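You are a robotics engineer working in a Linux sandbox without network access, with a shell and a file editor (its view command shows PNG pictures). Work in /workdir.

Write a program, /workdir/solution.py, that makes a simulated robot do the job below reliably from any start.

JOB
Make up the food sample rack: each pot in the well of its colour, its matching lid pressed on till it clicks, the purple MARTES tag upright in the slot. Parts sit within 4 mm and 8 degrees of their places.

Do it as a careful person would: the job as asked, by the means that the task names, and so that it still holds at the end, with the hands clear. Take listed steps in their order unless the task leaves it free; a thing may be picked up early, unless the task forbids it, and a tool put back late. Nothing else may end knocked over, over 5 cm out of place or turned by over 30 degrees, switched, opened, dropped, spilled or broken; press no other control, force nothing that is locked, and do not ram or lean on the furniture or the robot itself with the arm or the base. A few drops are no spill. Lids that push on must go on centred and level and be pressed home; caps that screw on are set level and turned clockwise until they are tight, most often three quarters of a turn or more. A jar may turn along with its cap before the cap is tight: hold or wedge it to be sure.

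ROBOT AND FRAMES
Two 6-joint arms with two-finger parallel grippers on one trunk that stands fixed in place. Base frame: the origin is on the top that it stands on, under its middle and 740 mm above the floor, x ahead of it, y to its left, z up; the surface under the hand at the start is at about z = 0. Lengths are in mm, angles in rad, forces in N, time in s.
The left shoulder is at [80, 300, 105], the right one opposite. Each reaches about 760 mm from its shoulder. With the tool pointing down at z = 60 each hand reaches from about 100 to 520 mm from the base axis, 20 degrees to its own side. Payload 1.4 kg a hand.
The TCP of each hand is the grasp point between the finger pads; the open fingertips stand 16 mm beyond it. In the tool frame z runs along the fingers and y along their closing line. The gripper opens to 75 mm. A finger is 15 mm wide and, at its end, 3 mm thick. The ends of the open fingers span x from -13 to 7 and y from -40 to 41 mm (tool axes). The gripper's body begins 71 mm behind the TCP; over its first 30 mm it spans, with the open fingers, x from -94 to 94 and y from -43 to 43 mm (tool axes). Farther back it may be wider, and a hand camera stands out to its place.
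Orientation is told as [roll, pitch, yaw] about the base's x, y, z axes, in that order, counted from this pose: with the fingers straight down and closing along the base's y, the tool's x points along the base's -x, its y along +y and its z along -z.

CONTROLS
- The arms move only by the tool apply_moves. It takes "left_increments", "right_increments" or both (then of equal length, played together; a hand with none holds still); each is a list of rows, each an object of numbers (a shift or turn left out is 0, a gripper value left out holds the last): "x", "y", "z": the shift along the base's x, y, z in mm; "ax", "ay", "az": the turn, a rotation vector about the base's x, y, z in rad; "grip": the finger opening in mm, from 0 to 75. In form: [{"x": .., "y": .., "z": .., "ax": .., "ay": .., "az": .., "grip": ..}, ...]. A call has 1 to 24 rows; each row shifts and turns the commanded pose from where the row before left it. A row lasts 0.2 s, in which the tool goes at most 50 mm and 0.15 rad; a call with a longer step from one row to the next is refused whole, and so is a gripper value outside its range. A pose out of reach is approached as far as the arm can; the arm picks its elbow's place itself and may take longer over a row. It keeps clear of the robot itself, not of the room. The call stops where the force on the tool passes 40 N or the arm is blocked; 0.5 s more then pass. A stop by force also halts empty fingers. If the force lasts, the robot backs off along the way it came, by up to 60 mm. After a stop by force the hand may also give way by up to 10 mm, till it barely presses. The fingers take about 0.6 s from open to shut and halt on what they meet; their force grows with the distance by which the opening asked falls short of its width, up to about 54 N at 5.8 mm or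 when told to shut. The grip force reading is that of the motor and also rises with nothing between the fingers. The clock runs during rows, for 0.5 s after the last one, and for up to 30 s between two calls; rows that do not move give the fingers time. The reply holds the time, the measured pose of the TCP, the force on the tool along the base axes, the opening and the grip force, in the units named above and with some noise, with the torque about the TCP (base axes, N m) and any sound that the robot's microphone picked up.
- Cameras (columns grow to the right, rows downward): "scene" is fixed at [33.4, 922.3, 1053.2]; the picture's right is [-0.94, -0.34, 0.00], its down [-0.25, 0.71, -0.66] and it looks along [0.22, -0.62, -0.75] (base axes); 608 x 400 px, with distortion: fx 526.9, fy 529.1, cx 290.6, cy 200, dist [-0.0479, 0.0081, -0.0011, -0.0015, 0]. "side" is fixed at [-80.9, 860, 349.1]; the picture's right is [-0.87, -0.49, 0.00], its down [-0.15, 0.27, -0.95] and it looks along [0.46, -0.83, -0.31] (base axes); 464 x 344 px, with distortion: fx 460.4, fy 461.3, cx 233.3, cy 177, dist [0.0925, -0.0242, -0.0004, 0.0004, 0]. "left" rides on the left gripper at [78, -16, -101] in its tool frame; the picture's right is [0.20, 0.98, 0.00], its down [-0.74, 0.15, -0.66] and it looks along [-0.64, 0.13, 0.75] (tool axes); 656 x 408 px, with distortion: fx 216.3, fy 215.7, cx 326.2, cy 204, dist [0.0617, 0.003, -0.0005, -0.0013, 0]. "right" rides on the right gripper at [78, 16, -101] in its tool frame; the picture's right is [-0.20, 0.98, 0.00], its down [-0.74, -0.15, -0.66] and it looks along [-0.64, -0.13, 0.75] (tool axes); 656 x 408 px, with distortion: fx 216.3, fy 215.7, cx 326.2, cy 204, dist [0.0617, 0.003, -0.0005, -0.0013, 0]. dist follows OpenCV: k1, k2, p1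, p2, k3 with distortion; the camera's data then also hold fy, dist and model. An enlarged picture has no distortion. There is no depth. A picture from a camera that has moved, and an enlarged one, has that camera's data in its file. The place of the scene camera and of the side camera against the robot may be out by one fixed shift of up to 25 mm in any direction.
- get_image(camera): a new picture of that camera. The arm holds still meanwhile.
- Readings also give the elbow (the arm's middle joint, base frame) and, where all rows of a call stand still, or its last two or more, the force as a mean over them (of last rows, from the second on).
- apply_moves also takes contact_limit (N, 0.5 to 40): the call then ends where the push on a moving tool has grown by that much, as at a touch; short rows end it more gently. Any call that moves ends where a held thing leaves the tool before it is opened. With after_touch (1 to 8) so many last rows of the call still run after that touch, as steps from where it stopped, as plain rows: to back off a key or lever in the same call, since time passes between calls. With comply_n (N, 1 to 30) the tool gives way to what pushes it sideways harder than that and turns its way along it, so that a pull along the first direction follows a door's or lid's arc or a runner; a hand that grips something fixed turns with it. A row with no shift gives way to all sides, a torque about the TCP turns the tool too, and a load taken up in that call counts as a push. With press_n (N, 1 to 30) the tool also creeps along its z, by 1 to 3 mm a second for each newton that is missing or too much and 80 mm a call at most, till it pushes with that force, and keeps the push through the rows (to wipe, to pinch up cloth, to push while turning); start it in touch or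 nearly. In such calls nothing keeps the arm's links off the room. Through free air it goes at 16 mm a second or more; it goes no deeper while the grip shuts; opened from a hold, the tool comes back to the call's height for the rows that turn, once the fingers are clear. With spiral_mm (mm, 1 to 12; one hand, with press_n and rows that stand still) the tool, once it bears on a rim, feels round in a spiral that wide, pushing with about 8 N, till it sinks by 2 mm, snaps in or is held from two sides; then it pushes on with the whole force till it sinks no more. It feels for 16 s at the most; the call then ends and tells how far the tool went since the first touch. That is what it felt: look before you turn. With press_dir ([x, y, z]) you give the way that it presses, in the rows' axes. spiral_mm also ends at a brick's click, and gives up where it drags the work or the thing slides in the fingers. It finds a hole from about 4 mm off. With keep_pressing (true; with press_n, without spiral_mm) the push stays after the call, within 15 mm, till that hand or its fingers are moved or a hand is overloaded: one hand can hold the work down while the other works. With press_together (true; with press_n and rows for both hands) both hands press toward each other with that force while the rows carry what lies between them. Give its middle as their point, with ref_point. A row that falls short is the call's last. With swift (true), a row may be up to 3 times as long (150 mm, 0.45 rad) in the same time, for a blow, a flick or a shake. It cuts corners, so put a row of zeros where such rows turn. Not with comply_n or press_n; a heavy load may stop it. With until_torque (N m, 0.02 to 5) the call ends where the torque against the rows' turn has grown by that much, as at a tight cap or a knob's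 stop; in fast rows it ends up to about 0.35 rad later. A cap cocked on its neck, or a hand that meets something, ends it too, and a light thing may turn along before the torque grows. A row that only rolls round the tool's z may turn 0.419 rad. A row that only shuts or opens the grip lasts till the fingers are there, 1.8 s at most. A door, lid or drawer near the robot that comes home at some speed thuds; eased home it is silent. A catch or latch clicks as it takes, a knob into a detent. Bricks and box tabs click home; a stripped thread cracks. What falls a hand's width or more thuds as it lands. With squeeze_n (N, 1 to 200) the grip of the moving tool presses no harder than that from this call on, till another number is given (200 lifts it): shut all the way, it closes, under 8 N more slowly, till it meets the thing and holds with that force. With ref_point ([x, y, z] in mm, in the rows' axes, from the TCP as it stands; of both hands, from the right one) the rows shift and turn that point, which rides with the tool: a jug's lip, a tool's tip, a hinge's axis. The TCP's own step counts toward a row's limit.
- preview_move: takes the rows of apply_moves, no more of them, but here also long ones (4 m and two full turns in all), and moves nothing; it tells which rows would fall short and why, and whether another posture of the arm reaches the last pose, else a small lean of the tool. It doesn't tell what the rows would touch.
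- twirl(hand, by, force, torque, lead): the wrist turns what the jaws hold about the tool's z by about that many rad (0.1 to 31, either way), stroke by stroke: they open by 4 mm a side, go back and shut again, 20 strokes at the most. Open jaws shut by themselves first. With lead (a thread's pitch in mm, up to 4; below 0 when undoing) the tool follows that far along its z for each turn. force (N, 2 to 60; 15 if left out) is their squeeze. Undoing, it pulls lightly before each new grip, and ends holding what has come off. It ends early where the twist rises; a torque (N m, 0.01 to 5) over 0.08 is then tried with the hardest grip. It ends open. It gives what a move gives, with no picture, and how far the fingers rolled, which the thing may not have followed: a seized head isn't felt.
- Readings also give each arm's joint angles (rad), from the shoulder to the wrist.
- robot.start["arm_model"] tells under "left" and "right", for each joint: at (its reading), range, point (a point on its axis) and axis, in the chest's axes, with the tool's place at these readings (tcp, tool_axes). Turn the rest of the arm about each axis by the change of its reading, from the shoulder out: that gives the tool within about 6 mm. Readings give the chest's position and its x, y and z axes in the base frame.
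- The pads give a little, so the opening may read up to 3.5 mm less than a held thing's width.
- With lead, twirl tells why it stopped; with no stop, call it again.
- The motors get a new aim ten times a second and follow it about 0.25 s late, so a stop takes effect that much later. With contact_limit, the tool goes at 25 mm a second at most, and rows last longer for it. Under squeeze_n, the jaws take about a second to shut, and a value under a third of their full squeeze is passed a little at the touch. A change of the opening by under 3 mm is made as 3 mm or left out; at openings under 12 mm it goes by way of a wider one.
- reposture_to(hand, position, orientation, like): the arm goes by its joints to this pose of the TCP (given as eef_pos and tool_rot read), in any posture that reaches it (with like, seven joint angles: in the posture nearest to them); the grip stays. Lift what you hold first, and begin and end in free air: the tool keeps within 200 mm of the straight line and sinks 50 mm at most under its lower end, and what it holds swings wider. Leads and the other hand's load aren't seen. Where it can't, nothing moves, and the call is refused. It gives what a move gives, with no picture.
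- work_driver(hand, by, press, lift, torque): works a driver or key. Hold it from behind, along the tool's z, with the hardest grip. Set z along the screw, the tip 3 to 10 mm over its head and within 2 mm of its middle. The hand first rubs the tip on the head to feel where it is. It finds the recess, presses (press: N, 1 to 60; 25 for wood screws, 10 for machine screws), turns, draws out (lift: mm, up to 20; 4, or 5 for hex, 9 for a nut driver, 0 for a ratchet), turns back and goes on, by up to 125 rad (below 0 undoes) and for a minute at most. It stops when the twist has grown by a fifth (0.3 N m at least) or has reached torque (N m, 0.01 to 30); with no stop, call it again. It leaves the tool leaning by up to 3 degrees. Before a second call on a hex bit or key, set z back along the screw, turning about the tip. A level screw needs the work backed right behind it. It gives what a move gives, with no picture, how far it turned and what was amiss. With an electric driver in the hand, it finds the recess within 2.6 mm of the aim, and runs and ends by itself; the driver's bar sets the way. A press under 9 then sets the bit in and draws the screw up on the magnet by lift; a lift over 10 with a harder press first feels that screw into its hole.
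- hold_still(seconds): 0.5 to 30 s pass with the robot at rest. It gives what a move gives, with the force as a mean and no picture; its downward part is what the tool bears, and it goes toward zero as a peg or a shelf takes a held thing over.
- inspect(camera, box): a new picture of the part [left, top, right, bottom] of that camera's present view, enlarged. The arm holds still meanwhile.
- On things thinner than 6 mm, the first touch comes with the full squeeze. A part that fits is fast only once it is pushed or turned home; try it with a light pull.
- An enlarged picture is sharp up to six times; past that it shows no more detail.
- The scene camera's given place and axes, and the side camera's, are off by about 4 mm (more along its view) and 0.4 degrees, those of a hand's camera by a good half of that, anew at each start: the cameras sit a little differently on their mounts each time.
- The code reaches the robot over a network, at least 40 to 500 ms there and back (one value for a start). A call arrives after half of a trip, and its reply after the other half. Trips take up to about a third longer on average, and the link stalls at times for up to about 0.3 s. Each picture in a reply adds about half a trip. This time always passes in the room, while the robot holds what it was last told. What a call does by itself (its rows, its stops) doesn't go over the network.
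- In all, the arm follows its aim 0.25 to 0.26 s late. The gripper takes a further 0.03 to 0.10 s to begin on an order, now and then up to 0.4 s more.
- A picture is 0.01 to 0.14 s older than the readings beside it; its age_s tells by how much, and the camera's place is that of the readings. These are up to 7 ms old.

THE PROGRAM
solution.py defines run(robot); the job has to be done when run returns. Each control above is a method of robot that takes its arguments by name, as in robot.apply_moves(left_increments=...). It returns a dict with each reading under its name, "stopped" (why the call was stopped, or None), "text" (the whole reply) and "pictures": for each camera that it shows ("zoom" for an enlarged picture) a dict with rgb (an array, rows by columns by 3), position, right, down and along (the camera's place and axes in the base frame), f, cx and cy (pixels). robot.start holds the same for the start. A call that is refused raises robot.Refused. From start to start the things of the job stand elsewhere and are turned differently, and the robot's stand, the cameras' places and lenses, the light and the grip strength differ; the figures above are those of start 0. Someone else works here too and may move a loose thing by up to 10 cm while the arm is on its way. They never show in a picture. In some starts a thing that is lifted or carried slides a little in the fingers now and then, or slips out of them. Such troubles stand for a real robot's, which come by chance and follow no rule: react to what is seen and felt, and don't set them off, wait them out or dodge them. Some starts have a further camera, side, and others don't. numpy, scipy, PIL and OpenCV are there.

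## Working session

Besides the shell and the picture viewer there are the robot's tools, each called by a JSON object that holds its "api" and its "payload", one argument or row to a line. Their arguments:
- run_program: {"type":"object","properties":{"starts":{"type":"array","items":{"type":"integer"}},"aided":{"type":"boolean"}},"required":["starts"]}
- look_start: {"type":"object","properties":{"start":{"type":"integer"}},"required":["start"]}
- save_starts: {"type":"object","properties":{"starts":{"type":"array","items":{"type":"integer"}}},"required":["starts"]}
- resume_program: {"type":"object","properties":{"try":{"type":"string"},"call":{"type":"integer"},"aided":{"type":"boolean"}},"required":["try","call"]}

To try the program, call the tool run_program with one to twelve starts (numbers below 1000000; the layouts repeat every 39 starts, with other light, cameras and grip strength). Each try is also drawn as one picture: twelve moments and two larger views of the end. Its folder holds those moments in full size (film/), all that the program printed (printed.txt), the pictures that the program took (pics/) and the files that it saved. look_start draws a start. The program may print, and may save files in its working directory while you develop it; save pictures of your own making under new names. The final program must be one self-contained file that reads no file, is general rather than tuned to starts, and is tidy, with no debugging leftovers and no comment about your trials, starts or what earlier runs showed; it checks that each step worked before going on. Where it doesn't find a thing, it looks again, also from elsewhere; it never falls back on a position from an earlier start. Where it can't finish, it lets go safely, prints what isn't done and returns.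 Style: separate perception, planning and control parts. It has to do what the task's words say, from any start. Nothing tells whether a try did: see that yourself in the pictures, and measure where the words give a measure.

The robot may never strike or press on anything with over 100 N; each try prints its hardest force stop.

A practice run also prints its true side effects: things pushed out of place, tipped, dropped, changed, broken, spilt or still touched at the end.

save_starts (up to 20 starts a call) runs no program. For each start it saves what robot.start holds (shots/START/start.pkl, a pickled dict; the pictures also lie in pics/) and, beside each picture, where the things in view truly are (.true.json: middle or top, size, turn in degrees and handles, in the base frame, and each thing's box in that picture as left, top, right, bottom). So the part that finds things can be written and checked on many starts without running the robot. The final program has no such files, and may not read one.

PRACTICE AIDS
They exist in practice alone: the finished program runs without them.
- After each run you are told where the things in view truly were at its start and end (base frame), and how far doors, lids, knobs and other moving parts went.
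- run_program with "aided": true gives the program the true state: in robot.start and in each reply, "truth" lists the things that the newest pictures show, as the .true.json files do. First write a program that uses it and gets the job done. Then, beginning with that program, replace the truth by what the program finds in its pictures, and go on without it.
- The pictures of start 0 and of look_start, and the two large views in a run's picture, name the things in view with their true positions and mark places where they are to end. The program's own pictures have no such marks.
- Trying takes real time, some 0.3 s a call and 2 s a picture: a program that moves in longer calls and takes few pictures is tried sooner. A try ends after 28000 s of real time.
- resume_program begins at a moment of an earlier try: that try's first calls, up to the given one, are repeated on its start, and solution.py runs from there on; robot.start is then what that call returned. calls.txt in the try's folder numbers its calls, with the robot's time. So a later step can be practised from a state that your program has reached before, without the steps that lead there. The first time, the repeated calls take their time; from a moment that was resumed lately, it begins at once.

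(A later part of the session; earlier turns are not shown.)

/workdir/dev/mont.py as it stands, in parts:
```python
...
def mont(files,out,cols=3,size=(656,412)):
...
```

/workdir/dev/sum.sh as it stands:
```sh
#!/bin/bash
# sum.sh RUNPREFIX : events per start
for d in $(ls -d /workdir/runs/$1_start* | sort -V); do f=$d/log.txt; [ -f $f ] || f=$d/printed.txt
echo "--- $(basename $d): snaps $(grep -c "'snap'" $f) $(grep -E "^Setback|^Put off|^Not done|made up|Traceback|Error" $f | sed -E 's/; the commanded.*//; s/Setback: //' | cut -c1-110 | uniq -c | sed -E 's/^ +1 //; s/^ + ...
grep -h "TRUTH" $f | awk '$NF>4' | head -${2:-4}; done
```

{"api": "run_program", "payload": {
  "starts": [102,109],
  "aided": true
}}

```text
start 102: the program ran to its end; ended at 630 s after 382 calls; force stops 0; side effects: none; picture: runs/019_start102/film.png
truly, at the start (base frame, mm): sample rack middle [175.0, -80.0, 22.0], turned 103.0 degrees; lentil sample middle [401.0, 176.0, 29.0], turned 84.0 degrees; fish sample middle [590.0, 57.0, 29.0], turned 63.0 degrees; meat sample middle [426.0, 291.0, 29.0], turned 130.0 degrees; spinach sample middle [227.0, 237.0, 29.0], turned 111.0 degrees; custard sample middle [503.0, 33.0, 29.0], turned -119.0 degrees; tuesday tag middle [492.0, -292.0, 32.0], turned -92.0 degrees; sample lid middle [367.0, -99.0, 7.0], turned 38.0 degrees; sample lid middle [233.0, -370.0, 7.0], turned -133.0 degrees; sample lid middle [401.0, -250.0, 7.0], turned -150.0 degrees; sample lid middle [427.0, -436.0, 7.0], turned -98.0 degrees; sample lid middle [349.0, -347.0, 7.0], turned -72.0 degrees; thursday tag middle [494.0, -207.0, 32.0], turned -92.0 degrees; tag holder middle [494.0, -207.0, 12.0], turned -92.0 degrees; monday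 tag middle [496.0, -122.0, 32.0], turned -92.0 degrees; leaflet middle [681.0, -223.0, 133.0], turned -92.0 degrees
truly, at the end (base frame, mm): sample rack middle [175.0, -80.0, 22.0], turned 103.0 degrees; lentil sample middle [154.0, -166.0, 37.0], turned 26.0 degrees; fish sample middle [136.0, -88.0, 37.0], turned 5.0 degrees; meat sample middle [118.0, -10.0, 37.0], turned 54.0 degrees; spinach sample middle [232.0, -148.0, 37.0], turned 18.0 degrees; custard sample middle [213.0, -71.0, 37.0], turned -155.0 degrees; tuesday tag middle [196.0, 7.0, 52.0], turned -77.0 degrees; sample lid middle [154.0, -166.0, 63.0], turned 44.0 degrees; sample lid middle [136.0, -88.0, 62.0], turned -35.0 degrees; sample lid middle [118.0, -10.0, 63.0], turned -79.0 degrees; sample lid middle [232.0, -148.0, 63.0], turned -37.0 degrees; sample lid middle [213.0, -71.0, 62.0], turned -7.0 degrees

start 109: the program ran to its end; ended at 555 s after 371 calls; force stops 0; side effects: none; picture: runs/019_start109/film.png
truly, at the start (base frame, mm): sample rack middle [301.0, -172.0, 22.0], turned 42.0 degrees; lentil sample middle [80.0, 95.0, 29.0], turned 39.0 degrees; fish sample middle [264.0, 71.0, 29.0], turned 174.0 degrees; meat sample middle [453.0, 125.0, 29.0], turned 166.0 degrees; spinach sample middle [365.0, 152.0, 29.0], turned -66.0 degrees; custard sample middle [546.0, 148.0, 29.0], turned 146.0 degrees; tuesday tag middle [501.0, -214.0, 32.0], turned -106.0 degrees; sample lid middle [100.0, -446.0, 7.0], turned -4.0 degrees; sample lid middle [499.0, -561.0, 7.0], turned -7.0 degrees; sample lid middle [534.0, -326.0, 7.0], turned -42.0 degrees; sample lid middle [618.0, -454.0, 7.0], turned -124.0 degrees; sample lid middle [386.0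, -386.0, 7.0], turned 8.0 degrees; thursday tag middle [525.0, -133.0, 32.0], turned -106.0 degrees; tag holder middle [525.0, -133.0, 12.0], turned -106.0 degrees; monday tag middle [549.0, -51.0, 32.0], turned -106.0 degrees; steel pan middle [730.0, 380.0, 33.0], turned -87.0 degrees
truly, at the end (base frame, mm): sample rack middle [301.0, -172.0, 22.0], turned 42.0 degrees; lentil sample middle [215.0, -196.0, 37.0], turned -29.0 degrees; fish sample middle [275.0, -143.0, 37.0], turned 149.0 degrees; meat sample middle [335.0, -87.0, 37.0], turned 136.0 degrees; spinach sample middle [269.0, -254.0, 37.0], turned -124.0 degrees; custard sample middle [328.0, -200.0, 37.0], turned 88.0 degrees; tuesday tag middle [388.0, -148.0, 52.0], turned -138.0 degrees; sample lid middle [215.0, -196.0, 62.0], turned 125.0 degrees; sample lid middle [275.0, -143.0, 62.0], turned 57.0 degrees; sample lid middle [335.0, -87.0, 62.0], turned -18.0 degrees; sample lid middle [269.0, -254.0, 62.0], turned -112.0 degrees; sample lid middle [328.0, -200.0, 62.0], turned 41.0 degrees
```

```bash
cd /workdir; dev/sum.sh 019; ls runs/018_start102/pics | grep png | tr '\n' ' '; cat runs/018_start102/pics/$(ls runs/018_start102/pics | grep json | sed -n 50p); cat dev/mont.py
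```

```text
--- 019_start102: snaps 5 The rack is made up.|
--- 019_start109: snaps 5 The rack is made up.|
000_left.png 000_right.png 000_scene.png 000_side.png 004_right.png 006_right.png 009_right.png 011_right.png 014_right.png 016_right.png 019_right.png 021_right.png 025_left.png 028_left.png 031_left.png 033_left.png 036_left.png 038_left.png 041_left.png 043_left.png 047_left.png 051_left.png 053_left.png 062_left.png 064_left.png 068_left.png 071_left.png 080_left.png 085_left.png 093_left.png 099_left.png 103_left.png 109_left.png 113_left.png 117_left.png 120_left.png 125_left.png 128_left.png 132_left.png 136_left.png 142_left.png 146_left.png 151_left.png 155_left.png 157_left.png 159_left.png 164_left.png 172_left.png 178_left.png 181_left.png 183_left.png 186_left.png 191_left.png 199_left.png 204_left.png 208_left.png 210_left.png 213_left.png 217_left.png 222_left.png 227_left.png 233_left.png 237_right.png 240_right.png 243_right.png 247_right.png 249_right.png 255_right.png 259_right.png 271_right.png 274_right.png 276_right.png 279_right.png 284_right.png 286_right.png 288_right.png 293_right.png 297_right.png 299_right.png 304_right.png 308_right.png 315_right.png 320_right.png 324_right.png 336_right.png 339_right.png 344_right.png 347_right.png 351_right.png 357_right.png 361_right.png 366_right.png 370_right.png 383_right.png 386_right.png 388_right.png 390_right.png 394_right.png 397_right.png 401_right.png 406_right.png 410_right.png 423_right.png 426_right.png 429_right.png 431_right.png 435_right.png 442_right.png 444_right.png 449_right.png 452_right.png 456_right.png 458_right.png 461_left.png 465_right.png 467_right.png 470_left.png 473_right.png 477_left.png 479_left.png 482_right.png 484_right.png 486_right.png 489_left.png 491_left.png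 494_right.png 496_right.png 499_right.png 502_left.png 505_right.png 507_right.png 509_right.png 511_right.png 514_left.png 516_left.png 518_left.png 521_left.png 524_right.png 527_right.png 530_left.png 532_left.png 534_left.png 536_left.png 539_left.png 544_right.png 547_right.png 550_right.png 554_right.png 557_right.png 562_right.png 564_right.png 567_left.png 571_right.png 573_right.png 576_left.png 579_right.png 582_left.png 584_left.png 588_right.png 590_right.png 592_right.png 595_left.png 597_left.png 600_right.png 602_right.png 604_right.png 607_left.png 610_right.png 612_right.png 614_right.png 617_right.png 620_left.png 622_left.png 624_left.png 626_left.png 629_right.png 632_right.png 635_left.png 637_left.png 639_left.png 641_left.png 645_left.png {"position": [123.8, 202.4, 183.9], "right": [-0.3554, 0.9335, -0.0466], "down": [0.4655, 0.22, 0.8573], "along": [0.8106, 0.2831, -0.5127], "f": 216.3, "cx": 326.2, "cy": 204.0, "fy": 215.7, "dist": [0.0617, 0.003, -0.0005, -0.0013, 0], "model": "radial", "age_s": 0.024}import sys,cv2,numpy as np
def mont(files,out,cols=3,size=(656,412)):
    ims=[]
    for f in files:
        im=cv2.imread(f) if isinstance(f,str) else f
        k=min(size[0]/im.shape[1],size[1]/im.shape[0]); im=cv2.resize(im,None,fx=k,fy=k,interpolation=cv2.INTER_AREA if k<1 else cv2.INTER_CUBIC)
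        c=np.zeros((size[1],size[0],3),np.uint8); c[:im.shape[0],:im.shape[1]]=im[:size[1],:size[0]]
        if isinstance(f,str): cv2.putText(c,f.split('/')[-1][:-4],(3,14),0,0.5,(0,0,255),1)
        ims.append(c)
    while len(ims)%cols: ims.append(np.zeros_like(ims[0]))
    cv2.imwrite(out,np.vstack([np.hstack(ims[i:i+cols]) for i in range(0,len(ims),cols)]))
if __name__=='__main__': mont(sys.argv[3:],sys.argv[1],int(sys.argv[2]))
```

```bash
cd /workdir/runs/018_start102/pics; python3 /workdir/dev/mont.py /workdir/dev/m1.png 3 276_right.png 279_right.png 284_right.png 286_right.png 288_right.png 293_right.png 297_right.png 299_right.png 304_right.png 308_right.png 315_right.png 320_right.png
```

```text
(no output)
```

View /workdir/dev/m1.png

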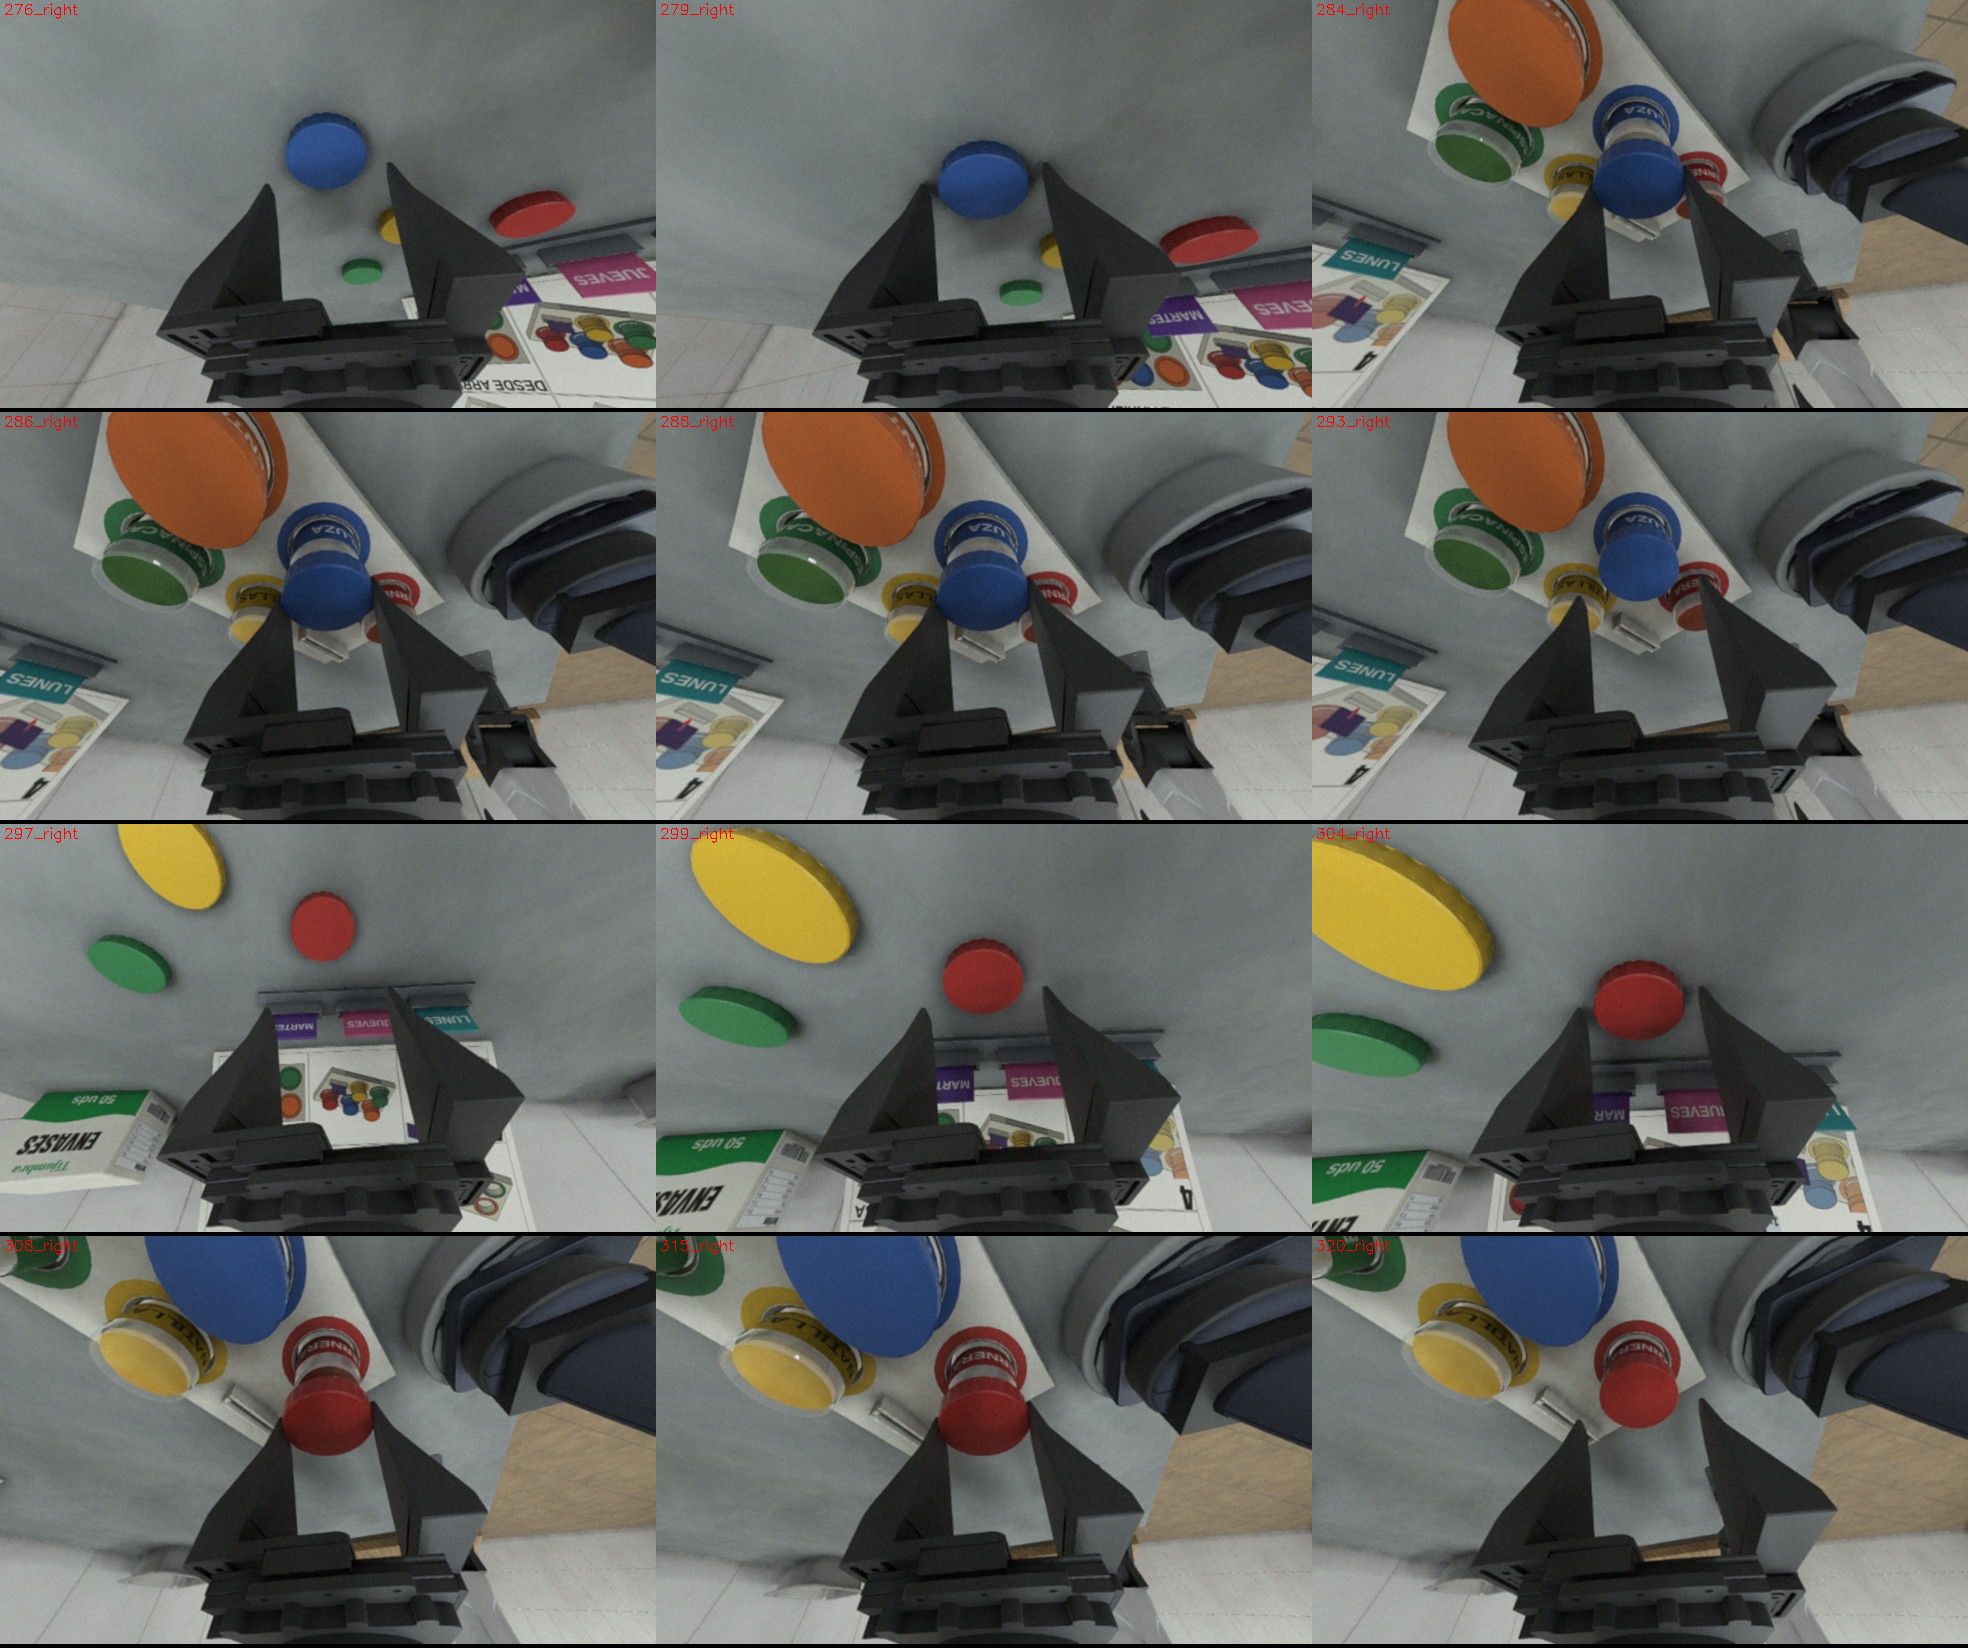

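```bash
cd /workdir/runs/018_start102/pics; python3 - <<'E'
import sys; sys.path.insert(0,'/workdir/dev')
from mont import mont
mont([f'{n}_left.png' for n in '099 103 109 113 117 120 125 128 132'.split()],'/workdir/dev/m1.png',3,(520,325))
E
cd ../../018_start109; ls pics | grep png | sed -n '68,125p' | tr '\n' ' '
```

```text
258_right.png 260_right.png 262_right.png 266_right.png 270_right.png 277_right.png 281_right.png 294_right.png 297_right.png 302_right.png 304_right.png 308_right.png 313_right.png 320_right.png 323_right.png 326_right.png 329_right.png 340_right.png 343_right.png 346_right.png 350_right.png 353_right.png 357_right.png 361_right.png 364_right.png 366_right.png 368_right.png 372_right.png 375_right.png 383_right.png 387_right.png 399_right.png 402_right.png 404_right.png 406_right.png 410_right.png 413_right.png 419_right.png 424_right.png 435_right.png 438_right.png 441_right.png 446_right.png 450_right.png 455_right.png 459_right.png 464_right.png 466_right.png 
```

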